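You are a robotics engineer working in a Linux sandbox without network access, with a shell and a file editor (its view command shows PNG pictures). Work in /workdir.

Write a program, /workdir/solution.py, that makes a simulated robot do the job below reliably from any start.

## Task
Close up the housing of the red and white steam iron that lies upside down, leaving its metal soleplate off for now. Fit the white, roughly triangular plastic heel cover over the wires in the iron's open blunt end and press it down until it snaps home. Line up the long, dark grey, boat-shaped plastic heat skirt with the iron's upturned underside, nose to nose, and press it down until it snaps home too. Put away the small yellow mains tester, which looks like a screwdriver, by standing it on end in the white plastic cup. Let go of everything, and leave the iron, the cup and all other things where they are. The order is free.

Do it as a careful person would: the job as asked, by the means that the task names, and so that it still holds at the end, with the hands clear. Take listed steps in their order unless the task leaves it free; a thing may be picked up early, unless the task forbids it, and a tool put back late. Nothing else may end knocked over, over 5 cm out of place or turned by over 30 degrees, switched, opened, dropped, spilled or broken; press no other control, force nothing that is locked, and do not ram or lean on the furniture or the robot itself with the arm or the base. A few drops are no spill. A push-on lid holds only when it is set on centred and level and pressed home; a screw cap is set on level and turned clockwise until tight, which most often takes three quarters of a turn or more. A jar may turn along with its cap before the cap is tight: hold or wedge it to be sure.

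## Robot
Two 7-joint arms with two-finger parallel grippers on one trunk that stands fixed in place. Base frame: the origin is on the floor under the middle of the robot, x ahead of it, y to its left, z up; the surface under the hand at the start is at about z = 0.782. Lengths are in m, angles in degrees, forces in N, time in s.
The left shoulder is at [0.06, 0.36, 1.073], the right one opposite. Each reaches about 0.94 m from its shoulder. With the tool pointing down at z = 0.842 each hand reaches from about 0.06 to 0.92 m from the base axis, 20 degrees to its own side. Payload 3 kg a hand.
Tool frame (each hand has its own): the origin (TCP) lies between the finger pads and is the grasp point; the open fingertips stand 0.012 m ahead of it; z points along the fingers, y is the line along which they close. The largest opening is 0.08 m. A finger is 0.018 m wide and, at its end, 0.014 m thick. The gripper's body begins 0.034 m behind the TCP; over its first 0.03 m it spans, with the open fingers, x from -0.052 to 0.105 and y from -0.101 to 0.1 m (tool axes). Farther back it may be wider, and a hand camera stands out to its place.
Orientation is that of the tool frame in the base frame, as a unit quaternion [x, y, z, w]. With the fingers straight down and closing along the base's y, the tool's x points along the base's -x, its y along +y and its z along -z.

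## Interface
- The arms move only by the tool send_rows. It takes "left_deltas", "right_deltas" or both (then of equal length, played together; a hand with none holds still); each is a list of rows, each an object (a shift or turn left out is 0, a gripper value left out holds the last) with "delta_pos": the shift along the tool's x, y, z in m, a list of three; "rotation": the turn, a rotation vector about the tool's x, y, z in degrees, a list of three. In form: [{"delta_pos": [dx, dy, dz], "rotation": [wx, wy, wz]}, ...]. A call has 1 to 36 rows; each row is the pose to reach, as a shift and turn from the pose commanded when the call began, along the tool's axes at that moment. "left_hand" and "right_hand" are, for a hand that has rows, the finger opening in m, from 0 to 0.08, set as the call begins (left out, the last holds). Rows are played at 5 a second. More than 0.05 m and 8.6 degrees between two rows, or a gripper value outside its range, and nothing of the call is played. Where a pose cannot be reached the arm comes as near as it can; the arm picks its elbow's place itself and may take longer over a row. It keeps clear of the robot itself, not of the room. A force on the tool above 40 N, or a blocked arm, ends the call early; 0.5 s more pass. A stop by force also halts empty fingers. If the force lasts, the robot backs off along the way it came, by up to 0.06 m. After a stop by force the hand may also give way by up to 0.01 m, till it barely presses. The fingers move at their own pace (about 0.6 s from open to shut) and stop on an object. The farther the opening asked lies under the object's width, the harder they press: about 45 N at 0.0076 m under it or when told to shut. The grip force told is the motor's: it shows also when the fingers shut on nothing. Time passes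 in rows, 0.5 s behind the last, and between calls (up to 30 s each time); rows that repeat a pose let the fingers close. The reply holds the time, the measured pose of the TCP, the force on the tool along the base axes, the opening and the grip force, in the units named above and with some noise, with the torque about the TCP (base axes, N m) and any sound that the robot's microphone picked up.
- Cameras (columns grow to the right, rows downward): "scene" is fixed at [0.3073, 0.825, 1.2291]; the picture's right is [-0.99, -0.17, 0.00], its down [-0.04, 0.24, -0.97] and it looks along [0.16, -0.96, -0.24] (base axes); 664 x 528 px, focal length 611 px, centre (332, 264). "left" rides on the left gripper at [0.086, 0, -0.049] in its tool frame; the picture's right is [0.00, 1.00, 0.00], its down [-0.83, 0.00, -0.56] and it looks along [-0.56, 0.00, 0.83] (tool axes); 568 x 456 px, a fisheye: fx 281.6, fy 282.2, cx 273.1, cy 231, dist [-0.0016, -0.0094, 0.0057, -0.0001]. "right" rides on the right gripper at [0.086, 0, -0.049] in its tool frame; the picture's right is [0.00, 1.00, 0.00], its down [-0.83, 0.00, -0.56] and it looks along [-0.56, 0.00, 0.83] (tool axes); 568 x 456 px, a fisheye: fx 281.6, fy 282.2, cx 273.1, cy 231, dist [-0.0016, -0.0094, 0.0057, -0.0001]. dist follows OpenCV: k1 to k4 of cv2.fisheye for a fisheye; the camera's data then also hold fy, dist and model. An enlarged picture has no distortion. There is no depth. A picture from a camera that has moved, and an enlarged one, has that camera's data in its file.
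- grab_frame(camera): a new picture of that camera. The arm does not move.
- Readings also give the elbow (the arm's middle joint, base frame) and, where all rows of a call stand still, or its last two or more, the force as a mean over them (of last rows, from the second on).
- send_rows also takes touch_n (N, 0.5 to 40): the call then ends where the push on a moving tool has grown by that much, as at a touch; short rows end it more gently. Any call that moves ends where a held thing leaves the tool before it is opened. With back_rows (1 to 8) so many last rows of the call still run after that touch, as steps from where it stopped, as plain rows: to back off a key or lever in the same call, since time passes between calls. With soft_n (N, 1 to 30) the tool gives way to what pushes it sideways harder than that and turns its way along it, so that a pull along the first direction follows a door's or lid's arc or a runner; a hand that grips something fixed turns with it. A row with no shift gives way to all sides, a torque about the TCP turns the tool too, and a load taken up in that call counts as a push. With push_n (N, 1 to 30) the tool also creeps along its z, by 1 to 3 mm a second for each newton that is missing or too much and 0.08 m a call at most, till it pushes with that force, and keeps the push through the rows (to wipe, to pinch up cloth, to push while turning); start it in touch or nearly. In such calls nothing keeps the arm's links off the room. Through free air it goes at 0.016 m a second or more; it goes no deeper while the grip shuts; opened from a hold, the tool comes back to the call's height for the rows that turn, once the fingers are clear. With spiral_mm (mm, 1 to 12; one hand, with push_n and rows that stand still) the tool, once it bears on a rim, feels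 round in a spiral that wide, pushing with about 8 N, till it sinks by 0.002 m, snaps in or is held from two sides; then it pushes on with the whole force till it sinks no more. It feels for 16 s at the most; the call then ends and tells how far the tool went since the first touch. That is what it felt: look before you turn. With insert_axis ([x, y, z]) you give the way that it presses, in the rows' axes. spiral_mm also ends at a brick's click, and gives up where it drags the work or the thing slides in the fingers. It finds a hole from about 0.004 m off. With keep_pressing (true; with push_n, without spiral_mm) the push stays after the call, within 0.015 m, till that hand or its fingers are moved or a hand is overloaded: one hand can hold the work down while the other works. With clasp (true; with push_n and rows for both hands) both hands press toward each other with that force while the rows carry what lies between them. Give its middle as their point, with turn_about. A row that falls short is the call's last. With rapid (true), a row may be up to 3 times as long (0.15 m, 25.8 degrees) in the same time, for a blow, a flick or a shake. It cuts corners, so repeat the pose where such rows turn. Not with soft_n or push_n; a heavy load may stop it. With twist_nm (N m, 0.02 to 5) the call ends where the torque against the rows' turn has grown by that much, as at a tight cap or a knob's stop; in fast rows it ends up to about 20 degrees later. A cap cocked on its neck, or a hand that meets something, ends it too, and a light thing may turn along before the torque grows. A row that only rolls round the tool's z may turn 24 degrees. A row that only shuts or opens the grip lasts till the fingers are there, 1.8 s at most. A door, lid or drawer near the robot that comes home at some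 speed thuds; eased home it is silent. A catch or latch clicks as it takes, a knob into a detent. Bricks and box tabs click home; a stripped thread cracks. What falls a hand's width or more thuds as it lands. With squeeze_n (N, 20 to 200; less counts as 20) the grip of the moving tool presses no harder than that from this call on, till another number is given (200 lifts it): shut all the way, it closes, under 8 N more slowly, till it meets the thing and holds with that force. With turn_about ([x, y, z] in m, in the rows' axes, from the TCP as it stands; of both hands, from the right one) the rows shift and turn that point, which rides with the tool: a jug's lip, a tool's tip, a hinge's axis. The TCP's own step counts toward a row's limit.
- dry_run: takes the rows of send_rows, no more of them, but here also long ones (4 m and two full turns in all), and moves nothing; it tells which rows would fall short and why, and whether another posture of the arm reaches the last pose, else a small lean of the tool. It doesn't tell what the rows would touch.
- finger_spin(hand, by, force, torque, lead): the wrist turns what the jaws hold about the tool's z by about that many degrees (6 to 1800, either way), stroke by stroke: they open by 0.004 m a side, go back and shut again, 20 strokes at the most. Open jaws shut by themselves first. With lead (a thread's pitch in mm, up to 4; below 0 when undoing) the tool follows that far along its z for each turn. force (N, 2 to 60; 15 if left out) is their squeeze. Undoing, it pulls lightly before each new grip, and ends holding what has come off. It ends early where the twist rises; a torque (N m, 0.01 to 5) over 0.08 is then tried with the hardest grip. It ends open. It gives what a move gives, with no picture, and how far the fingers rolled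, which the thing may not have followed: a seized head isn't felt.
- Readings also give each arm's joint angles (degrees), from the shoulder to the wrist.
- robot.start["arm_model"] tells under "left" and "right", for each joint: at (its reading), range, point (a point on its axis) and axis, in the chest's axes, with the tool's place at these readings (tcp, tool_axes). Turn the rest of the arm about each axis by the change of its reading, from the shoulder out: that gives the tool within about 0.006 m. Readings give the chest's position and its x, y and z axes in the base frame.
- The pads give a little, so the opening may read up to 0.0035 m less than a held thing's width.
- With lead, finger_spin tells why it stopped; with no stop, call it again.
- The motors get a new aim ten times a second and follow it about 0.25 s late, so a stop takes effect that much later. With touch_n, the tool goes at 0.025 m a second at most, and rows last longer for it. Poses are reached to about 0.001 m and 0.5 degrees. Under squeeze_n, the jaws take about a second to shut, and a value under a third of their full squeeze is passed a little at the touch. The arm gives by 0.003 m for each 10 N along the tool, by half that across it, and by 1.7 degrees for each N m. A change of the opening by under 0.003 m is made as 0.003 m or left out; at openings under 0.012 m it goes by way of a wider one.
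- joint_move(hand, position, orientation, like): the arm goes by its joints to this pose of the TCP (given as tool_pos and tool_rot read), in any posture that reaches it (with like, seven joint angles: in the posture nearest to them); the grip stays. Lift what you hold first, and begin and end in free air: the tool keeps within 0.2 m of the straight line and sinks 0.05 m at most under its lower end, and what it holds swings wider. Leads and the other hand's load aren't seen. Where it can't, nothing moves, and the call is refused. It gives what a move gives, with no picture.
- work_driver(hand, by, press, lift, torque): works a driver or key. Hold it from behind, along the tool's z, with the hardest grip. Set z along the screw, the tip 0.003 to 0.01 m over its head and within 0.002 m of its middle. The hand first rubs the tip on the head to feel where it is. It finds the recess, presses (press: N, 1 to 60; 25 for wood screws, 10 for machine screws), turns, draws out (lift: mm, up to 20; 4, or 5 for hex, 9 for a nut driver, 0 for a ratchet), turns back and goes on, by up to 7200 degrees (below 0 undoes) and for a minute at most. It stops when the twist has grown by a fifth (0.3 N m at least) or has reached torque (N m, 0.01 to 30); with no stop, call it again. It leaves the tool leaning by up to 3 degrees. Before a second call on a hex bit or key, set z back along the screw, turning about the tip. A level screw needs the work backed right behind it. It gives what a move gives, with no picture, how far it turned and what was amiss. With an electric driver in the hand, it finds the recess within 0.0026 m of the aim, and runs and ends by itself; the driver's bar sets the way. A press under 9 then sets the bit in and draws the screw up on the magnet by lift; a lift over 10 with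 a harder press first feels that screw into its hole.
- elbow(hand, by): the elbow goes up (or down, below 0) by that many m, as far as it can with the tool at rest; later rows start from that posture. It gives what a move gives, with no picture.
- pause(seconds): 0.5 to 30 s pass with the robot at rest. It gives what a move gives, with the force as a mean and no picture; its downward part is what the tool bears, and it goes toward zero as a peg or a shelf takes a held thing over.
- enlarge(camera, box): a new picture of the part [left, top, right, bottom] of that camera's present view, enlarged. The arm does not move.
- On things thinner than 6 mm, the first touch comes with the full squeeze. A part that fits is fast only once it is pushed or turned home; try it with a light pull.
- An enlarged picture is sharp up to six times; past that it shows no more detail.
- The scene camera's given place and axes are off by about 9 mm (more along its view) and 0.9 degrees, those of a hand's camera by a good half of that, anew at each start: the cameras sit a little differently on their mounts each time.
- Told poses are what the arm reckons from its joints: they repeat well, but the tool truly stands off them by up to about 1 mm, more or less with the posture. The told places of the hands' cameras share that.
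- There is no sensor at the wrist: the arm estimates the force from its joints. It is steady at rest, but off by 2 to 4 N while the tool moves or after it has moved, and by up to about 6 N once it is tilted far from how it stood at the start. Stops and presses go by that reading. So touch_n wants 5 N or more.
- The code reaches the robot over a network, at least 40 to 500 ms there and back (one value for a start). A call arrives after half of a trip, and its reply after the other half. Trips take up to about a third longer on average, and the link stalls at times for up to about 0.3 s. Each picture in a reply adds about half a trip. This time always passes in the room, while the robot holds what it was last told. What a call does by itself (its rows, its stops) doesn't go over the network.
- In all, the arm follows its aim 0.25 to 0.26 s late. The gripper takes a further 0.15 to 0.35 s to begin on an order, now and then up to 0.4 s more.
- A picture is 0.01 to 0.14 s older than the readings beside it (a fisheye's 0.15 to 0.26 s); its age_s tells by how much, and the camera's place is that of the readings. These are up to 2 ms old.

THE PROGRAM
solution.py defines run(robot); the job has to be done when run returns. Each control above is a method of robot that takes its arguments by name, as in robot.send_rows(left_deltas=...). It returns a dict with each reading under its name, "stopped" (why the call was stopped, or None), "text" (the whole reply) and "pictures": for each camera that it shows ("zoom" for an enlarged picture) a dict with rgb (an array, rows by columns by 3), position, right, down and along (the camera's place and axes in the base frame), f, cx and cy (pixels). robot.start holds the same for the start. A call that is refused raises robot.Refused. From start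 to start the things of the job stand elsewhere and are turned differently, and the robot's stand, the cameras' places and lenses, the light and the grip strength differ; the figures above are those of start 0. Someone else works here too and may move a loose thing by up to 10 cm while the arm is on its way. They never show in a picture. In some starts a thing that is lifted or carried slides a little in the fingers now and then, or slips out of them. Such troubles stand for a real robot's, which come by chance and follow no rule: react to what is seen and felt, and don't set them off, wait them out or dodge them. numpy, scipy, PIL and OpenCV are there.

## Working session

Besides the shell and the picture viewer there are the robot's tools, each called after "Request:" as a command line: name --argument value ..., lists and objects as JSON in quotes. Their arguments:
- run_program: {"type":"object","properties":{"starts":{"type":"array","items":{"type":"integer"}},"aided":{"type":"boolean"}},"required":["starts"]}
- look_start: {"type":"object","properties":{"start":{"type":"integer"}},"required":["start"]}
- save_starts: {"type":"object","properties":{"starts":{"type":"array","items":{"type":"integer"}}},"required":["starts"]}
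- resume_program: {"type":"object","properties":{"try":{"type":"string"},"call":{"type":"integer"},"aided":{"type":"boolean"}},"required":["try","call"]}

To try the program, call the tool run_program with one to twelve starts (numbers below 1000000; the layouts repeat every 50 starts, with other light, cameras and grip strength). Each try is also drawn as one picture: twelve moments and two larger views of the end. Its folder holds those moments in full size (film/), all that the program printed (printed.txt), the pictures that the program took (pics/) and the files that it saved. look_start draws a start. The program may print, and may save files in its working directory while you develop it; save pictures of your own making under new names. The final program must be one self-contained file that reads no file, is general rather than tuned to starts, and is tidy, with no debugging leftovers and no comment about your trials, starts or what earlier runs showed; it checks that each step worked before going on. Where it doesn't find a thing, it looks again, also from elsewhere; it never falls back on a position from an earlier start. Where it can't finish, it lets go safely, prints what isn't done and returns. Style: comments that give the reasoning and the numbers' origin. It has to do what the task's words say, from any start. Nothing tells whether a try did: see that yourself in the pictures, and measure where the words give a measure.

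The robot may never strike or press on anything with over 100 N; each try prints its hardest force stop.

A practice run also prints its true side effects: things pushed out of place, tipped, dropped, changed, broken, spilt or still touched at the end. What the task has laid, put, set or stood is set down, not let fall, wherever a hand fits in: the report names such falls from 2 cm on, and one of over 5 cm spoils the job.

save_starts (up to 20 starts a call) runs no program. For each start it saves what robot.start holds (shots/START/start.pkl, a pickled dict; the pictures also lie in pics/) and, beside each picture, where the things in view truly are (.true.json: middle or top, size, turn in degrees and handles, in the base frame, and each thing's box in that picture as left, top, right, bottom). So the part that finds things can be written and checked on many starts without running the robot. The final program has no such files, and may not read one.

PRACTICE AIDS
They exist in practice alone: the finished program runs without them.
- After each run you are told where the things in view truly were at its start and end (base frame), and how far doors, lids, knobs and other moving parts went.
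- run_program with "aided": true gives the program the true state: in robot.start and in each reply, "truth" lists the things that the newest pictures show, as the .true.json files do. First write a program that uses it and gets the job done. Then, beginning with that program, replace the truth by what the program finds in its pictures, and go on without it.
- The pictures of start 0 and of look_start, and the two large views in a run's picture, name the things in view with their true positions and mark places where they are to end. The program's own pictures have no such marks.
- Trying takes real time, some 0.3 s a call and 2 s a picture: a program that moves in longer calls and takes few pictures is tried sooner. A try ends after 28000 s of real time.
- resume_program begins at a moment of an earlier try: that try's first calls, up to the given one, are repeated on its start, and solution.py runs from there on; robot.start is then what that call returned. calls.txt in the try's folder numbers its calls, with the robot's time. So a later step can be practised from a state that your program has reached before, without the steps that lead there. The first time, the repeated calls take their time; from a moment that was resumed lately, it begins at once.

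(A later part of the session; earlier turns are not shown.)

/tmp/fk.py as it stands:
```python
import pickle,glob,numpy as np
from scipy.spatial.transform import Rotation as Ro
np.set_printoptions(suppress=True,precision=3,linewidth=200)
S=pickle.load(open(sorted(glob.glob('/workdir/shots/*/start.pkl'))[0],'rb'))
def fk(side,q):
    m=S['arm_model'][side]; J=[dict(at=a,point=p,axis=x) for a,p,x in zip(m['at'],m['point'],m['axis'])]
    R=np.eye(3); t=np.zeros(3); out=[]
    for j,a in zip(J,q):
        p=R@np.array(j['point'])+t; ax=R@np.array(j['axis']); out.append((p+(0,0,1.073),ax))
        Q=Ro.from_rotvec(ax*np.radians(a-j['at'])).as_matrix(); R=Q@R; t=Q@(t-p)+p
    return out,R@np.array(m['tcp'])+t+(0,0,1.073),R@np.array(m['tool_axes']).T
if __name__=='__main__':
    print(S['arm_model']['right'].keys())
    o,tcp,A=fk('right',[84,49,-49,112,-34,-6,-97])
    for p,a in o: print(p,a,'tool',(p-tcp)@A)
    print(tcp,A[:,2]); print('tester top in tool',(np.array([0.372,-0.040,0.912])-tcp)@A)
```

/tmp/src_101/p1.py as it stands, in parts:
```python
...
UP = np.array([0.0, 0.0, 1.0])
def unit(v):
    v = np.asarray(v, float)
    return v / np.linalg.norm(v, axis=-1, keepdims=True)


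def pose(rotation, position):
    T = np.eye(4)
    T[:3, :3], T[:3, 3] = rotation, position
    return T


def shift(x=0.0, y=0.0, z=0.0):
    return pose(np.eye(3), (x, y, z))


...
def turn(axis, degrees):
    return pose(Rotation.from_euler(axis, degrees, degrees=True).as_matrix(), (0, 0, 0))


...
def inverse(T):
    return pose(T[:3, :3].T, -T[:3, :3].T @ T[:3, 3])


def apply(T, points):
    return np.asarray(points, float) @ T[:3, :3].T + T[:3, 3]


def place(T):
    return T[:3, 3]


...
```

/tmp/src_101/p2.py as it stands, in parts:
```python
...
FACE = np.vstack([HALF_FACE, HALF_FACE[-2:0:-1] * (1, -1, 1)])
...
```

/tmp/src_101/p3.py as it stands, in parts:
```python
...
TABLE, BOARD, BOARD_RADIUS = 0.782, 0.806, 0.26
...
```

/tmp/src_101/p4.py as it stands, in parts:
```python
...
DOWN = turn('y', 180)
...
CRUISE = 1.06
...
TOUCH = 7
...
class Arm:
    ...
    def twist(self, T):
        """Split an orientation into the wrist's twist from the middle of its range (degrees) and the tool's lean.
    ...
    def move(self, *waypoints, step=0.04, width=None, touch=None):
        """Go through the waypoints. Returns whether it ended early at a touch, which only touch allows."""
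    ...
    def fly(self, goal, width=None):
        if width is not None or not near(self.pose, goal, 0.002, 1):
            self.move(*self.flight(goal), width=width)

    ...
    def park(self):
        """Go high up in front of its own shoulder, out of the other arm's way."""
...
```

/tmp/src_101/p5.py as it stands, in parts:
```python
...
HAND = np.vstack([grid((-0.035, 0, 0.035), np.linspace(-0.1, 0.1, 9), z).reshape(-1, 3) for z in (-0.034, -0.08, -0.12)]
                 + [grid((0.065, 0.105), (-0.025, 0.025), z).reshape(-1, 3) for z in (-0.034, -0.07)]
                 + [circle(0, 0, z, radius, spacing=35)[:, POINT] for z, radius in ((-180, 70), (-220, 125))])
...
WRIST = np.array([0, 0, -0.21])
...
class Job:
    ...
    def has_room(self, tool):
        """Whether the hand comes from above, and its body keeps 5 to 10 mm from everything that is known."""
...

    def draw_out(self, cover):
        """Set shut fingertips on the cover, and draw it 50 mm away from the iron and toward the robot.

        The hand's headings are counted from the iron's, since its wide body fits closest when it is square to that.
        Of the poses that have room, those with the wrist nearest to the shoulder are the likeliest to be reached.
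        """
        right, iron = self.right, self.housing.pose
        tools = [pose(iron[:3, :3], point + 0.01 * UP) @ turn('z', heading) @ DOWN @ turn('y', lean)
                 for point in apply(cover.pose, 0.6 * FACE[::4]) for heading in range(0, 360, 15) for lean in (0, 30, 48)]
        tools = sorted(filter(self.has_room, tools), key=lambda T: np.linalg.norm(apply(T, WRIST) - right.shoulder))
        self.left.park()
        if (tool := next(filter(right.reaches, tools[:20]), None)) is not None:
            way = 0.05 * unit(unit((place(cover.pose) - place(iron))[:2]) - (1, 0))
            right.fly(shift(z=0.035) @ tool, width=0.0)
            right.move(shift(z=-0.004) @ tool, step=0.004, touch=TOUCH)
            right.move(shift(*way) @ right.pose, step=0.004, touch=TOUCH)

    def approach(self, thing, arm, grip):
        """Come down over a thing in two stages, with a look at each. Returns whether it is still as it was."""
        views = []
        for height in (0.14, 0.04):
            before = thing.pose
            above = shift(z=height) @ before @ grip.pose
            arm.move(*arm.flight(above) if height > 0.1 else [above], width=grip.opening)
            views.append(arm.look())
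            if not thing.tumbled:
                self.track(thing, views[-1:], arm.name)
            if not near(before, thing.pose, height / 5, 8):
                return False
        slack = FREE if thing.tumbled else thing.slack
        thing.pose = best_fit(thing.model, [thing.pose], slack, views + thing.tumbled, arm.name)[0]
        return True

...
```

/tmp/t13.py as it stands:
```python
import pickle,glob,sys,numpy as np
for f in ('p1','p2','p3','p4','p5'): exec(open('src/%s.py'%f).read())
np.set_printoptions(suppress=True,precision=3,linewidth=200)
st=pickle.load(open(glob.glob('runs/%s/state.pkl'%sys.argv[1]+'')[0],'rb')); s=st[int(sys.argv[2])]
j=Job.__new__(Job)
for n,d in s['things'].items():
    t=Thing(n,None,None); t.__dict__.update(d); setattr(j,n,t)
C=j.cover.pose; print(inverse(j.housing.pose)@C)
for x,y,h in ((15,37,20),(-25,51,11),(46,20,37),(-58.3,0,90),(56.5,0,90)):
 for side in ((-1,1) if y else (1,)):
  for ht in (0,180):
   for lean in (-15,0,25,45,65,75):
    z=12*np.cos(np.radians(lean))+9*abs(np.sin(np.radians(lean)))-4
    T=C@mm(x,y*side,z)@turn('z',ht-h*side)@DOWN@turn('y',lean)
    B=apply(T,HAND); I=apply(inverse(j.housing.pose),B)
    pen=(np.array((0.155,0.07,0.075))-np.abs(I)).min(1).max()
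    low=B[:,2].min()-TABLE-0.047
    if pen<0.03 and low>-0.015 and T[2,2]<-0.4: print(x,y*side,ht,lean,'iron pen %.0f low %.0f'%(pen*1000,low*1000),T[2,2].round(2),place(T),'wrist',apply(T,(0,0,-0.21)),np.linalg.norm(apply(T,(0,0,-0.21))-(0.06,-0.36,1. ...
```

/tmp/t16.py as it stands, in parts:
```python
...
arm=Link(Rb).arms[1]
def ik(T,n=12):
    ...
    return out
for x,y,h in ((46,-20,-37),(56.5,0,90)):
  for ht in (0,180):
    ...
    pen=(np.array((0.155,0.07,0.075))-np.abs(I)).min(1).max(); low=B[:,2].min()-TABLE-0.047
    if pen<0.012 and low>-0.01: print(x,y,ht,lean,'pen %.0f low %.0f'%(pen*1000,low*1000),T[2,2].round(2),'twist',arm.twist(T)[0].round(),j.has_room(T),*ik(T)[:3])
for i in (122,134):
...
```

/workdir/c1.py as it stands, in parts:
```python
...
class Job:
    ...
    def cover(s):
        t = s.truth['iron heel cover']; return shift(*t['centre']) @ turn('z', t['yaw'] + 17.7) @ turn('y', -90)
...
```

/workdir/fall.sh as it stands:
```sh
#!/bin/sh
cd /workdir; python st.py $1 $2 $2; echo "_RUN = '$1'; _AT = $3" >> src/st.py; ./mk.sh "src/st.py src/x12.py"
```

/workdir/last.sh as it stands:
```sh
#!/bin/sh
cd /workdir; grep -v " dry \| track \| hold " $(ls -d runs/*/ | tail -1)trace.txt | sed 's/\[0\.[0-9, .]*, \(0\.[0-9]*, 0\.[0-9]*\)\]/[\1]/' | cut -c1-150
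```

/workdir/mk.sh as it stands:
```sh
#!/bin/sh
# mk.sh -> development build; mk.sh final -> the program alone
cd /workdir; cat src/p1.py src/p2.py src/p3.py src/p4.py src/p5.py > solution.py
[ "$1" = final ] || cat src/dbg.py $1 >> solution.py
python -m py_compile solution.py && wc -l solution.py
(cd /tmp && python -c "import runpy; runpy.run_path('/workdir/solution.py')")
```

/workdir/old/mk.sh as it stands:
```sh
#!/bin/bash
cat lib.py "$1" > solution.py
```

```bash
cd /workdir; ./last.sh;  ./fall.sh 088_start143 120 "[(-9,0,28),(-8,0,14)]"
```

```text
 17 312.9 spot_fallen True [ 798.7 -233.1  838.4 -147.8    1. ] [-0.05  0.24  0.97] True [0.59, 0.72] 
 30 325.7 way_to right [3] -0.97
 36 344.5 close_on right heel cover 0.0037 [3]
 43 361.6 touch stopped in row 7 (right hand): [0.0084, 0.8024] [0.5, -1.2, 0.8] 8
 47 371.9 way_to left [2] -1.0
 53 386.3 close_on left heel cover 0.004 [2]
 57 397.3 see_in_hand left heel cover [ 3.  -0.6 -5.9  2.1 -5.5  0.2] [0.91, 0.62]
 59 403.8 close_on right heel cover 0.0143 [1]
 65 417.9 see_in_hand right heel cover [-1.1 -0.3 -0.3 -0.  -0.1 -0.1] [0.72]
 79 441.4 ! ['heard: snap']
 80 442.9 press_home True [1.6, -0.6, 1.6]
1534 solution.py
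```

Request:
resume_program --try "088_start143" --call 120

```text
start 143: the program ran to its end; ended at 508 s after 106 calls; force stops 0; side effects: none; picture: runs/103_start143/film.png
truly, at the start (base frame, m): steam iron housing middle [0.901, -0.016, 0.867], turned 66.0 degrees; yellow mains tester middle [0.486, -0.08, 0.788], turned -90.0 degrees; plastic cup middle [0.341, -0.058, 0.83], turned -125.0 degrees; black rag middle [0.676, -0.375, 0.799], its own corners [[0.662, -0.21, 0.785], [0.586, -0.525, 0.785], [0.706, -0.524, 0.785], [0.779, -0.232, 0.809]], 56% lying open; iron heel cover middle [0.541, 0.149, 0.789], turned -56.0 degrees; steel spring clip middle [0.793, -0.36, 0.808], turned -148.0 degrees; white fan capacitor middle [0.809, -0.405, 0.818], turned -36.0 degrees; pliers handle middle [0.822, -0.315, 0.812], turned to 0.0 degrees (shut 0.0, open 32.0); fan motor shaft middle [0.789, -0.594, 0.913], turned to -0.0 degrees (shut 0.0, open 360.0); red pliers middle [0.837, -0.327, 0.813], turned 38.0 degrees; fan canopy middle [0.877, -0.401, 0.841], turned -162.0 degrees; red steam seal middle [0.733, 0.112, 0.809], turned -90.0 degrees; bit case lid middle [0.779, 0.15, 0.819], turned to -0.0 degrees (shut 0.0, open 165.0); iron soleplate middle [0.713, -0.085, 0.815], turned 147.0 degrees; screwdriver bit case middle [0.776, 0.158, 0.81], turned -63.0 degrees; large fibre router front antenna middle [0.814, 0.421, 0.838], turned to 4.4 degrees (shut 4.0, open 95.0)
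truly, at the end (base frame, m): steam iron housing middle [0.902, -0.016, 0.867], turned 66.0 degrees; yellow mains tester middle [0.355, -0.048, 0.848], turned 60.0 degrees; plastic cup middle [0.341, -0.058, 0.83], turned -125.0 degrees; black rag middle [0.676, -0.375, 0.799], its own corners [[0.662, -0.21, 0.785], [0.586, -0.525, 0.785], [0.706, -0.524, 0.785], [0.779, -0.232, 0.809]], 56% lying open; fan motor shaft middle [0.789, -0.594, 0.913], turned to -0.0 degrees (shut 0.0, open 360.0); large fibre router front antenna middle [0.814, 0.421, 0.838], turned to 4.4 degrees (shut 4.0, open 95.0); white fan capacitor middle [0.809, -0.405, 0.818], turned -36.0 degrees; steel spring clip middle [0.793, -0.36, 0.808], turned -148.0 degrees; small screw middle [0.776, -0.277, 0.809], turned -140.0 degrees; ceiling fan motor middle [0.789, -0.594, 0.823], turned -90.0 degrees; pliers handle middle [0.822, -0.315, 0.812], turned to 0.0 degrees (shut 0.0, open 32.0); small screw middle [0.838, -0.414, 0.809], turned -170.0 degrees; fan canopy middle [0.877, -0.401, 0.841], turned -162.0 degrees
truly, parts that move: pliers handle turns from 0 (shut) to 32 (open) degrees: 0 at the start, 0 to 0 on the way, 0 at the end; fan motor shaft turns from 0 (shut) to 360 (open) degrees: -0 at the start, -0 to -0 on the way, -0 at the end; bit case lid turns from 0 (shut) to 165 (open) degrees: -0 at the start, -0 to -0 on the way, -0 at the end; large fibre router front antenna turns from 4 (shut) to 95 (open) degrees: 4.4 at the start, 4.4 to 4.4 on the way, 4.4 at the end; skirt's neutral contact slides from 0 (shut) to 2 (open) mm: -0 at the start, -0 to -0 on the way, -0 at the end; skirt's live contact slides from 0 (shut) to 2 (open) mm: -0 at the start, -0 to -0 on the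 way, -0 at the end; steel terminal screw turns from 0 (shut) to 1080 (open) degrees: 0 at the start, 0 to 0 on the way, 0 at the end; brass terminal screw turns from 0 (shut) to 1080 (open) degrees: 360 at the start, 360 to 360 on the way, 360 at the end
Setback: no grip is possible where the heel cover lay.
done True
```

```bash
cd /workdir; ./last.sh
```

```text
 17 313.4 spot_fallen True [ 879.7 -206.5  837.7 -177.8    1. ] [-0.1   0.19  0.98] True [0.5, 0.5] 
 28 343.5 SETBACK no grip is possible where the heel cover lay
 38 366.4 spot_fallen True [ 853.8 -233.   843.  -172.8    1. ] [-0.01 -0.29  0.96] True [0.73, 0.71] 
 51 379.7 way_to right [7] -0.96
 57 398.3 close_on right heel cover 0.0077 [7]
 61 408.4 touch stopped in row 8 (right hand): [0.1127, 0.7979] [0.4, -0.8, 2.2] 8
 65 417.6 way_to left [2] -1.0
 71 431.7 close_on left heel cover 0.004 [2]
 76 446.2 see_in_hand left heel cover [ 3.   0.1 -5.9  3.7 -8.9  0.3] [0.88, 0.66]
 78 453.0 close_on right heel cover 0.0143 [1]
 84 467.4 see_in_hand right heel cover [-0.9 -0.2 -0.1 -0.4 -0.2 -0.1] [0.73]
 99 492.1 ! ['heard: snap']
100 493.5 press_home True [2.2, -0.9, 1.7]
```

```bash
cd /workdir; for r in runs/088_start* runs/087_start*; do echo $r $(grep "track iron" $r/trace.txt | tail -1 | cut -c1-70) $(grep " hold " $r/trace.txt | head -1 | cut -c1-12); done; grep " hold " runs/088_start143/trace.txt | head -2
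```

```text
runs/088_start139 120 270.0 track iron [895.7 -63.5 867.2 65.9 1. ] [0.68, 0.69] 120 270.0 ho
runs/088_start140 121 267.1 track iron [895. -13.1 866.5 65.5 1. ] [0.72] 121 267.1 ho
runs/088_start141 120 259.7 track iron [ 895.7 -113.5 866.7 65.1 1. ] [0.74] 120 259.7 ho
runs/088_start142 122 308.6 track iron [896.5 -64.1 866.3 65.2 1. ] [0.74] 122 308.6 ho
runs/088_start143 120 279.1 track iron [896. -14.4 867.2 65.8 1. ] [0.74] 120 279.1 ho
runs/088_start144 121 305.2 track iron [896. -13.8 866.6 65.6 1. ] [0.7] 121 305.2 ho
runs/088_start145 122 265.8 track iron [ 945.3 -114.4 866.2 65.7 1. ] [0.7, 0.7] 122 265.8 ho
runs/088_start146 120 252.3 track iron [896.1 -63.8 866.3 65. 1. ] [0.71] 120 252.3 ho
runs/088_start147 124 265.9 track iron [895.2 -63.5 867.5 64.9 1. ] [0.72] 124 265.9 ho
runs/088_start148 143 336.0 track iron [946.9 -63.9 867. 65.4 1. ] [0.72] 143 336.0 ho
runs/088_start149 125 265.6 track iron [946. -63. 867. 65.2 1. ] [0.71] 125 265.6 ho
runs/088_start150 167 354.4 track iron [895.5 -63.2 867.2 65.8 1. ] [0.71] 167 354.4 ho
runs/087_start127 140 305.6 track iron [896.6 -62.5 867.4 64.9 1. ] [0.72] 140 305.6 ho
runs/087_start128 120 253.7 track iron [ 895.2 -113.2 866.8 65.6 1. ] [0.71] 120 253.7 ho
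runs/087_start129 120 264.9 track iron [895.9 -14.1 867.2 65.4 1. ] [0.73] 120 264.9 ho
runs/087_start130 120 247.8 track iron [896. -63.6 867.1 65.4 1. ] [0.72] 120 247.8 ho
runs/087_start131 119 249.7 track iron [896.7 -62.3 867.2 65.5 1. ] [0.71] 119 249.7 ho
runs/087_start132 141 310.4 track iron [896.4 -13.8 867.2 65.7 1. ] [0.71] 141 310.4 ho
runs/087_start133 139 292.9 track iron [ 895.5 -113.5 866.8 65.5 1. ] [0.69, 0.69] 139 292.9 ho
runs/087_start134 140 285.3 track iron [895.1 -63.6 866.4 66. 1. ] [0.68, 0.68] 140 285.3 ho
runs/087_start135 159 327.3 track iron [946. -63.5 866.8 65.5 1. ] [0.74] 159 327.3 ho
runs/087_start136 121 273.0 track iron [945.4 -64.8 866.6 65.6 1. ] [0.68, 0.68] 121 273.0 ho
runs/087_start137 121 278.9 track iron [ 946.4 -113.8 867.6 65.7 1. ] [0.71] 121 278.9 ho
runs/087_start138 122 319.6 track iron [ 896.1 -113.5 865.9 65.1 1. ] [0.74] 122 319.6 ho
120 279.1 hold [10.   0.  -0.5 -0.   0.1 -0. ] [0.74]
```

```bash
cd /workdir; ./fall.sh 088_start149 125 "[(-9,0,28)]"
```

```text
1534 solution.py
```

Request:
resume_program --try "088_start149" --call 125

```text
start 149: the program ran to its end; ended at 459 s after 194 calls; force stops 0; side effects: none; picture: runs/104_start149/film.png
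truly, at the start (base frame, m): steam iron housing middle [0.951, -0.066, 0.867], turned 66.0 degrees; yellow mains tester middle [0.536, -0.13, 0.788], turned -90.0 degrees; plastic cup middle [0.42, 0.011, 0.83], turned -61.0 degrees; iron heel cover middle [0.591, 0.099, 0.789], turned -56.0 degrees; large fibre router front antenna middle [0.864, 0.371, 0.838], turned to 4.4 degrees (shut 4.0, open 95.0); bit case lid middle [0.829, 0.1, 0.819], turned to -0.0 degrees (shut 0.0, open 165.0); red steam seal middle [0.783, 0.062, 0.809], turned -90.0 degrees; screwdriver bit case middle [0.826, 0.108, 0.81], turned -63.0 degrees; black rag middle [0.726, -0.425, 0.799], its own corners [[0.712, -0.26, 0.785], [0.636, -0.575, 0.785], [0.756, -0.574, 0.785], [0.829, -0.282, 0.809]], 56% lying open; iron soleplate middle [0.763, -0.135, 0.815], turned 147.0 degrees; large fibre router middle [0.935, 0.296, 0.831], turned -40.0 degrees
truly, at the end (base frame, m): steam iron housing middle [0.951, -0.066, 0.867], turned 66.0 degrees; yellow mains tester middle [0.434, 0.023, 0.848], turned 60.0 degrees; plastic cup middle [0.42, 0.011, 0.83], turned -61.0 degrees; black rag middle [0.726, -0.425, 0.799], its own corners [[0.712, -0.26, 0.785], [0.636, -0.575, 0.785], [0.756, -0.574, 0.785], [0.829, -0.282, 0.809]], 56% lying open; fan motor shaft middle [0.839, -0.644, 0.913], turned to -0.0 degrees (shut 0.0, open 360.0); large fibre router front antenna middle [0.864, 0.371, 0.838], turned to 4.4 degrees (shut 4.0, open 95.0); steel spring clip middle [0.843, -0.41, 0.808], turned -148.0 degrees; white fan capacitor middle [0.859, -0.454, 0.818], turned -36.0 degrees
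truly, parts that move: large fibre router front antenna turns from 4 (shut) to 95 (open) degrees: 4.4 at the start, 4.4 to 4.4 on the way, 4.4 at the end; bit case lid turns from 0 (shut) to 165 (open) degrees: -0 at the start, -0 to -0 on the way, -0 at the end; fan motor shaft turns from 0 (shut) to 360 (open) degrees: -0 at the start, -0 to -0 on the way, -0 at the end; large fibre router back antenna turns from 18 (shut) to 95 (open) degrees: 17.7 at the start, 17.7 to 17.7 on the way, 17.7 at the end; round modem antenna turns from 85 (shut) to 95 (open) degrees: 85.1 at the start, 85.1 to 85.1 on the way, 85.1 at the end; pliers handle turns from 0 (shut) to 32 (open) degrees: 0 at the start, 0 to 0 on the way, 0 at the end; old switch rocker turns from -9 (shut) to 9 (open) degrees: -9 at the start, -9 to -9 on the way, -9 at the end; skirt's neutral contact slides from 0 (shut) to 2 (open) mm: -0 at the start, -0 to -0 on the way, -0 at the end
Setback: no grip is possible where the heel cover lay.
Setback: no grip is possible where the heel cover lay.
Setback: no grip is possible where the heel cover lay.
Setback: no grip is possible where the heel cover lay.
Setback: no grip is possible where the heel cover lay.
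Setback: no grip is possible where the heel cover lay.
done False
```

```bash
cd /workdir; ./last.sh;  ./fall.sh 088_start141 120 "[(-9,0,28)]"
```

```text
 18 297.3 spot_fallen True [ 944.  -230.8  827.4 -174.7   -1. ] [-0.02 -0.28 -0.96] True [0.38, 0.48] 
 38 310.6 SETBACK no grip is possible where the heel cover lay
 46 326.7 spot_fallen True [ 946.7 -228.2  833.2 -174.3    1. ] [-0.02  0.27  0.96] True [0.48, 0.52] 
 70 339.2 SETBACK no grip is possible where the heel cover lay
 78 356.1 spot_fallen True [ 943.4 -230.9  828.  -174.1   -1. ] [-0.02 -0.27 -0.96] True [0.37, 0.47] 
 98 369.6 SETBACK no grip is possible where the heel cover lay
106 385.7 spot_fallen True [ 946.3 -230.1  831.3 -172.8    1. ] [-0.08  0.25  0.96] True [0.48, 0.48] 
130 397.7 SETBACK no grip is possible where the heel cover lay
138 414.4 spot_fallen True [ 947.  -227.8  833.4 -174.7    1. ] [-0.01  0.28  0.96] True [0.48, 0.51] 
162 426.2 SETBACK no grip is possible where the heel cover lay
170 442.9 spot_fallen True [ 946.8 -227.9  834.1 -174.5    1. ] [0.   0.27 0.96] True [0.48, 0.5] 
194 455.4 SETBACK no grip is possible where the heel cover lay
1534 solution.py
```

Request:
resume_program --try "088_start141" --call 120

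```text
start 141: the program ran to its end; ended at 467 s after 99 calls; force stops 0; side effects: none; picture: runs/105_start141/film.png
truly, at the start (base frame, m): steam iron housing middle [0.901, -0.116, 0.867], turned 66.0 degrees; yellow mains tester middle [0.486, -0.18, 0.788], turned -90.0 degrees; plastic cup middle [0.335, -0.043, 0.83], turned 69.0 degrees; iron heel cover middle [0.541, 0.049, 0.789], turned -56.0 degrees; red steam seal middle [0.733, 0.012, 0.809], turned -90.0 degrees; bit case lid middle [0.779, 0.05, 0.819], turned to -0.0 degrees (shut 0.0, open 165.0); screwdriver bit case middle [0.776, 0.058, 0.81], turned -63.0 degrees; large fibre router front antenna middle [0.814, 0.321, 0.838], turned to 4.4 degrees (shut 4.0, open 95.0)
truly, at the end (base frame, m): steam iron housing middle [0.903, -0.114, 0.867], turned 65.0 degrees; yellow mains tester middle [0.348, -0.031, 0.848], turned 60.0 degrees; plastic cup middle [0.335, -0.043, 0.83], turned 69.0 degrees; black rag middle [0.676, -0.475, 0.799], its own corners [[0.662, -0.31, 0.785], [0.586, -0.625, 0.785], [0.706, -0.624, 0.785], [0.779, -0.332, 0.809]], 56% lying open; large fibre router front antenna middle [0.814, 0.321, 0.838], turned to 4.4 degrees (shut 4.0, open 95.0); steel spring clip middle [0.793, -0.46, 0.808], turned -148.0 degrees; iron heel cover middle [0.836, -0.244, 0.869], turned 65.0 degrees; white fan capacitor middle [0.809, -0.504, 0.818], turned -36.0 degrees; steel terminal screw middle [0.767, -0.243, 0.823], turned to 0.0 degrees (shut 0.0, open 1080.0); pliers handle middle [0.822, -0.414, 0.812], turned to 0.0 degrees (shut 0.0, open 32.0); fan motor shaft middle [0.789, -0.694, 0.913], turned to -0.0 degrees (shut 0.0, open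 360.0); red pliers middle [0.837, -0.426, 0.813], turned 38.0 degrees; iron soleplate middle [0.713, -0.185, 0.815], turned 147.0 degrees; skirt's neutral contact middle [0.849, -0.167, 0.933], slid to -0.0 (shut 0.0, open 0.002)
truly, parts that move: bit case lid turns from 0 (shut) to 165 (open) degrees: -0 at the start, -0 to -0 on the way, -0 at the end; large fibre router front antenna turns from 4 (shut) to 95 (open) degrees: 4.4 at the start, 4.4 to 4.4 on the way, 4.4 at the end; pliers handle turns from 0 (shut) to 32 (open) degrees: 0 at the start, 0 to 0 on the way, 0 at the end; fan motor shaft turns from 0 (shut) to 360 (open) degrees: -0 at the start, -0 to -0 on the way, -0 at the end; large fibre router back antenna turns from 18 (shut) to 95 (open) degrees: 17.7 at the start, 17.7 to 17.7 on the way, 17.7 at the end; round modem antenna turns from 85 (shut) to 95 (open) degrees: 85.1 at the start, 85.1 to 85.1 on the way, 85.1 at the end; old switch rocker turns from -9 (shut) to 9 (open) degrees: -9 at the start, -9 to -9 on the way, -9 at the end; skirt's neutral contact slides from 0 (shut) to 2 (open) mm: -0 at the start, -0 to -0 on the way, -0 at the end
Setback: no grip is possible where the heel cover lay.
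done True
```

```bash
cd /workdir; ./last.sh
```

```text
 17 290.1 spot_fallen True [ 890.  -284.1  838.   174.8    1. ] [-0.02  0.29  0.96] True [0.44, 0.46] 
 28 318.6 SETBACK no grip is possible where the heel cover lay
 38 340.7 spot_fallen True [ 859.9 -313.1  842.4  172.1    1. ] [-0.02  0.02  1.  ] True [0.58, 0.75] 
 45 353.3 way_to right [9] -1.0
 51 366.7 close_on right heel cover 0.0126 [9]
 59 386.0 way_to left [2] -1.0
 65 398.4 close_on left heel cover 0.0039 [2]
 69 409.9 see_in_hand left heel cover [ 2.1 -0.1 -1.1  0.2  0.1 -1.5] [0.91, 0.67]
 71 415.7 close_on right heel cover 0.0144 [1]
 77 429.6 see_in_hand right heel cover [-1.2 -0.9 -0.8  0.1  0.1 -0.3] [0.75]
 91 450.0 ! ['heard: snap']
 92 451.3 press_home True [-1.7, 1.7, -0.1]
```

```bash
cd /workdir; cat > /tmp/t19.py <<'E'
s=open('/tmp/t16.py').read(); exec(s[:s.index("for x,y,h in ((46")])
iron=j.housing.pose; out=[]
P=np.vstack([0.6*FACE[::4],[(0.055,0,0.003),(0.04,0.018,0.003),(0.02,0.03,0.003)]])
for lean, (k,point), heading in itertools.product((0, 20, 35, 48, 60,70), list(enumerate(apply(C, P))), range(0, 360, 15)):
    T = pose(iron[:3, :3], point + 0.01 * UP) @ turn('z', heading) @ DOWN @ turn('y', lean)
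    w=np.linalg.norm(apply(T,(0,0,-0.21))-(0.06,-0.36,1.073))
    B=apply(T,HAND); I=apply(inverse(j.housing.pose),B)
    pen=(np.array((0.155,0.07,0.075))-np.abs(I)).min(1).max(); low=B[:,2].min()-TABLE-0.047
    if pen<0.005 and low>-0.005 and w<0.86: out.append((w,lean,k,heading,pen,low,T))
for w,lean,k,heading,pen,low,T in sorted(out,key=lambda o:o[0])[:25]:
    print(lean,k,heading,'pen %.0f low %.0f'%(pen*1000,low*1000),j.has_room(T),w.round(3),arm.twist(T)[0].round(),*ik(T,3)[:1],'| up',*ik(shift(z=CRUISE-T[2,3])@T,3)[:1])
E
python /tmp/t19.py 104_start149 60 | tail -n +7
```

```text
60 6 165 pen -7 low 3 False 0.725 -194.0 [ 3. 61.  3. 67. 86. 36. 65.] | up [ 8. 41. -5. 74. 75. 42. 85.]
48 6 165 pen 3 low 13 False 0.736 -194.0 [ 9. 61. -5. 65. 72. 36. 83.] | up [ 17.  44. -20.  69.  66.  49. 100.]
60 7 165 pen -14 low 8 False 0.741 -194.0 [ 2. 64.  2. 61. 83. 38. 70.] | up [ 6. 45. -6. 68. 74. 44. 88.]
60 0 165 pen 2 low 3 False 0.742 -194.0 [ 4. 65.  2. 60. 83. 37. 70.] | up [ 8. 45. -6. 67. 74. 43. 89.]
48 7 165 pen -4 low 18 True 0.752 -194.0 [ 8. 64. -7. 59. 69. 39. 87.] | up [ 13.  48. -16.  62.  62.  50. 102.]
60 8 165 pen -13 low 12 False 0.761 -194.0 [ 2. 70.  1. 52. 78. 40. 76.] | up [ 5. 51. -6. 59. 71. 47. 92.]
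60 6 180 pen -12 low 3 False 0.765 -179.0 [ 1. 67.  1. 57. 74. 53. 69.] | up [ 3. 48. -4. 62. 69. 60. 84.]
48 6 180 pen -3 low 13 True 0.77 -179.0 [ 6. 66. -6. 55. 65. 52. 80.] | up [  7.  50. -11.  56.  58.  63.  94.]
48 8 165 pen -4 low 22 True 0.773 -194.0 [ 7. 71. -8. 48. 66. 42. 93.] | up [  9.  54. -15.  51.  59.  53. 106.]
60 1 165 pen -1 low 11 False 0.78 -194.0 [ 3. 79. -1. 36. 73. 42. 85.] | up [ 5. 58. -7. 47. 69. 48. 97.]
60 7 180 pen -17 low 8 False 0.782 -179.0 [-0. 72. -0. 47. 72. 56. 73.] | up [ 1. 53. -5. 53. 68. 62. 87.]
60 0 180 pen -9 low 3 False 0.782 -179.0 [ 1. 73.  0. 46. 72. 54. 74.] | up [ 3. 53. -5. 53. 68. 61. 87.]
48 7 180 pen -10 low 18 True 0.787 -179.0 [ 4. 72. -7. 45. 63. 55. 84.] | up [  5.  56. -10.  45.  57.  66.  97.]
60 5 180 pen 4 low 0 False 0.788 -179.0 [ 2. 77.  0. 40. 71. 54. 77.] | up [ 3. 56. -5. 49. 67. 61. 89.]
60 8 180 pen -21 low 12 False 0.802 -179.0 | up [-1. 65. -4. 34. 64. 67. 94.]
48 8 180 pen -9 low 22 True 0.808 -179.0 | up
48 6 195 pen 3 low 13 False 0.809 -164.0 | up
60 6 195 pen -11 low 3 False 0.81 -164.0 | up [-9. 70. 25. 26. 36. 77. 93.]
60 1 180 pen -12 low 11 False 0.821 -179.0 | up
48 7 195 pen -4 low 18 True 0.826 -164.0 | up
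48 1 180 pen 3 low 21 False 0.827 -179.0 | up
60 7 195 pen -17 low 8 False 0.827 -164.0 | up
60 0 195 pen -3 low 3 False 0.827 -164.0 | up
48 8 195 pen -14 low 22 True 0.847 -164.0 | up
60 8 195 pen -21 low 12 False 0.848 -164.0 | up
```

```bash
cd /workdir; python - <<'E'
p='src/p5.py'; s=open(p).read()
a=s.index("    def draw_out"); b=s.index("    def approach")
s=s[:a]+'''    def draw_out(self, cover):
        """Set shut fingertips in the cover, or else on its rim, and draw it 50 mm from the iron toward the robot.

        The hand's headings are counted from the iron's, since its wide body fits closest when it is square to that.
        Of the poses that have room, those with the wrist nearest to the shoulder are the likeliest to be reached.
        """
        right, iron = self.right, self.housing.pose
        way = 0.05 * unit(unit((place(cover.pose) - place(iron))[:2]) - (1, 0))
        self.left.park()
        for points in (0.6 * FACE[::4], 0.85 * FACE):
            tools = [pose(iron[:3, :3], point + 0.01 * UP) @ turn('z', heading) @ DOWN @ turn('y', lean)
                     for point in apply(cover.pose, points) for heading in range(0, 360, 15) for lean in (0, 30, 48)]
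            tools = sorted(filter(self.has_room, tools), key=lambda T: np.linalg.norm(apply(T, WRIST) - right.shoulder))
            for tool in filter(right.reaches, tools[:20]):
                right.fly(shift(z=0.035) @ tool, width=0.0)
                right.move(shift(z=-0.004) @ tool, step=0.004, touch=TOUCH)
                right.move(shift(*way) @ right.pose, step=0.004, touch=TOUCH)
                return

'''+s[b:]
open(p,'w').write(s)
E
./fall.sh 088_start149 125 "[(-9,0,28)]"
```

```text
1536 solution.py
```

Request:
resume_program --try "088_start149" --call 125

```text
start 149: the program ran to its end; ended at 527 s after 149 calls; force stops 0; side effects: none; picture: runs/106_start149/film.png
truly, at the start (base frame, m): steam iron housing middle [0.951, -0.066, 0.867], turned 66.0 degrees; yellow mains tester middle [0.536, -0.13, 0.788], turned -90.0 degrees; plastic cup middle [0.42, 0.011, 0.83], turned -61.0 degrees; iron heel cover middle [0.591, 0.099, 0.789], turned -56.0 degrees; large fibre router front antenna middle [0.864, 0.371, 0.838], turned to 4.4 degrees (shut 4.0, open 95.0); bit case lid middle [0.829, 0.1, 0.819], turned to -0.0 degrees (shut 0.0, open 165.0); red steam seal middle [0.783, 0.062, 0.809], turned -90.0 degrees; screwdriver bit case middle [0.826, 0.108, 0.81], turned -63.0 degrees; black rag middle [0.726, -0.425, 0.799], its own corners [[0.712, -0.26, 0.785], [0.636, -0.575, 0.785], [0.756, -0.574, 0.785], [0.829, -0.282, 0.809]], 56% lying open; iron soleplate middle [0.763, -0.135, 0.815], turned 147.0 degrees; large fibre router middle [0.935, 0.296, 0.831], turned -40.0 degrees
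truly, at the end (base frame, m): steam iron housing middle [0.953, -0.063, 0.867], turned 64.0 degrees; yellow mains tester middle [0.434, 0.023, 0.848], turned 60.0 degrees; plastic cup middle [0.42, 0.011, 0.83], turned -61.0 degrees; black rag middle [0.726, -0.425, 0.799], its own corners [[0.712, -0.26, 0.785], [0.636, -0.575, 0.785], [0.756, -0.574, 0.785], [0.829, -0.282, 0.809]], 56% lying open; fan motor shaft middle [0.839, -0.644, 0.913], turned to -0.0 degrees (shut 0.0, open 360.0); large fibre router front antenna middle [0.864, 0.371, 0.838], turned to 4.4 degrees (shut 4.0, open 95.0); small screw middle [0.826, -0.327, 0.809], turned -140.0 degrees
truly, parts that move: large fibre router front antenna turns from 4 (shut) to 95 (open) degrees: 4.4 at the start, 4.4 to 4.4 on the way, 4.4 at the end; bit case lid turns from 0 (shut) to 165 (open) degrees: -0 at the start, -0 to -0 on the way, -0 at the end; skirt's neutral contact slides from 0 (shut) to 2 (open) mm: -0 at the start, -0 to -0 on the way, -0 at the end; skirt's live contact slides from 0 (shut) to 2 (open) mm: -0 at the start, -0 to -0 on the way, -0 at the end; steel terminal screw turns from 0 (shut) to 1080 (open) degrees: 0 at the start, 0 to 0 on the way, -0 at the end; brass terminal screw turns from 0 (shut) to 1080 (open) degrees: 360 at the start, 360 to 360 on the way, 360 at the end; iron thermostat dial turns from 0 (shut) to 240 (open) degrees: 0 at the start, 0 to 0 on the way, 0 at the end; fan motor shaft turns from 0 (shut) to 360 (open) degrees: -0 at the start, -0 to -0 on the way, -0 at the end
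Setback: no grip is possible where the heel cover lay.
Setback: no grip is possible where the heel cover lay.
done True
```

```bash
cd /workdir; ./last.sh
```

```text
 18 297.2 spot_fallen True [ 940.8 -232.5  830.2 -178.6   -1. ] [-0.02 -0.27 -0.96] True [0.39, 0.49] 
 41 322.7 touch stopped in row 7 (right hand): [0.915, -0.2597, 0.8607] [-0.9, 1.3, 1.6] 12
 42 326.4 SETBACK no grip is possible where the heel cover lay
 52 348.1 spot_fallen True [ 943.6 -230.4  833.5  179.6    1. ] [-0.03  0.3   0.95] True [0.49, 0.54] 
 79 374.7 touch stopped in row 11 (right hand) [0.8921, -0.2343, 0.8513] [-2.5, 1.9, 2.0] 12
 80 378.3 SETBACK no grip is possible where the heel cover lay
 90 400.0 spot_fallen True [ 900.4 -258.2  835.5 -162.1    1. ] [0.02 0.22 0.98] True [0.56, 0.66] 
 95 413.4 way_to right [110] -0.98
101 426.6 close_on right heel cover 0.0076 [110]
109 446.0 way_to left [2] -1.0
115 458.6 close_on left heel cover 0.004 [2]
119 470.5 see_in_hand left heel cover [ 1.1 -0.  -1.6  0.3  0.3 -0.5] [0.92, 0.59]
121 476.4 close_on right heel cover 0.0143 [1]
127 489.9 see_in_hand right heel cover [-0.3 -0.8 -1.3 -0.1  0.2 -1.1] [0.73]
142 511.7 ! ['heard: snap']
143 512.9 press_home True [-0.9, -0.6, 2.2]
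```

```bash
cd /workdir; rm -rf /tmp/src_106; cp -r src /tmp/src_106; ./mk.sh; awk 'length>120{print FILENAME": "FNR}' src/p?.py
```

```text
1518 solution.py
```

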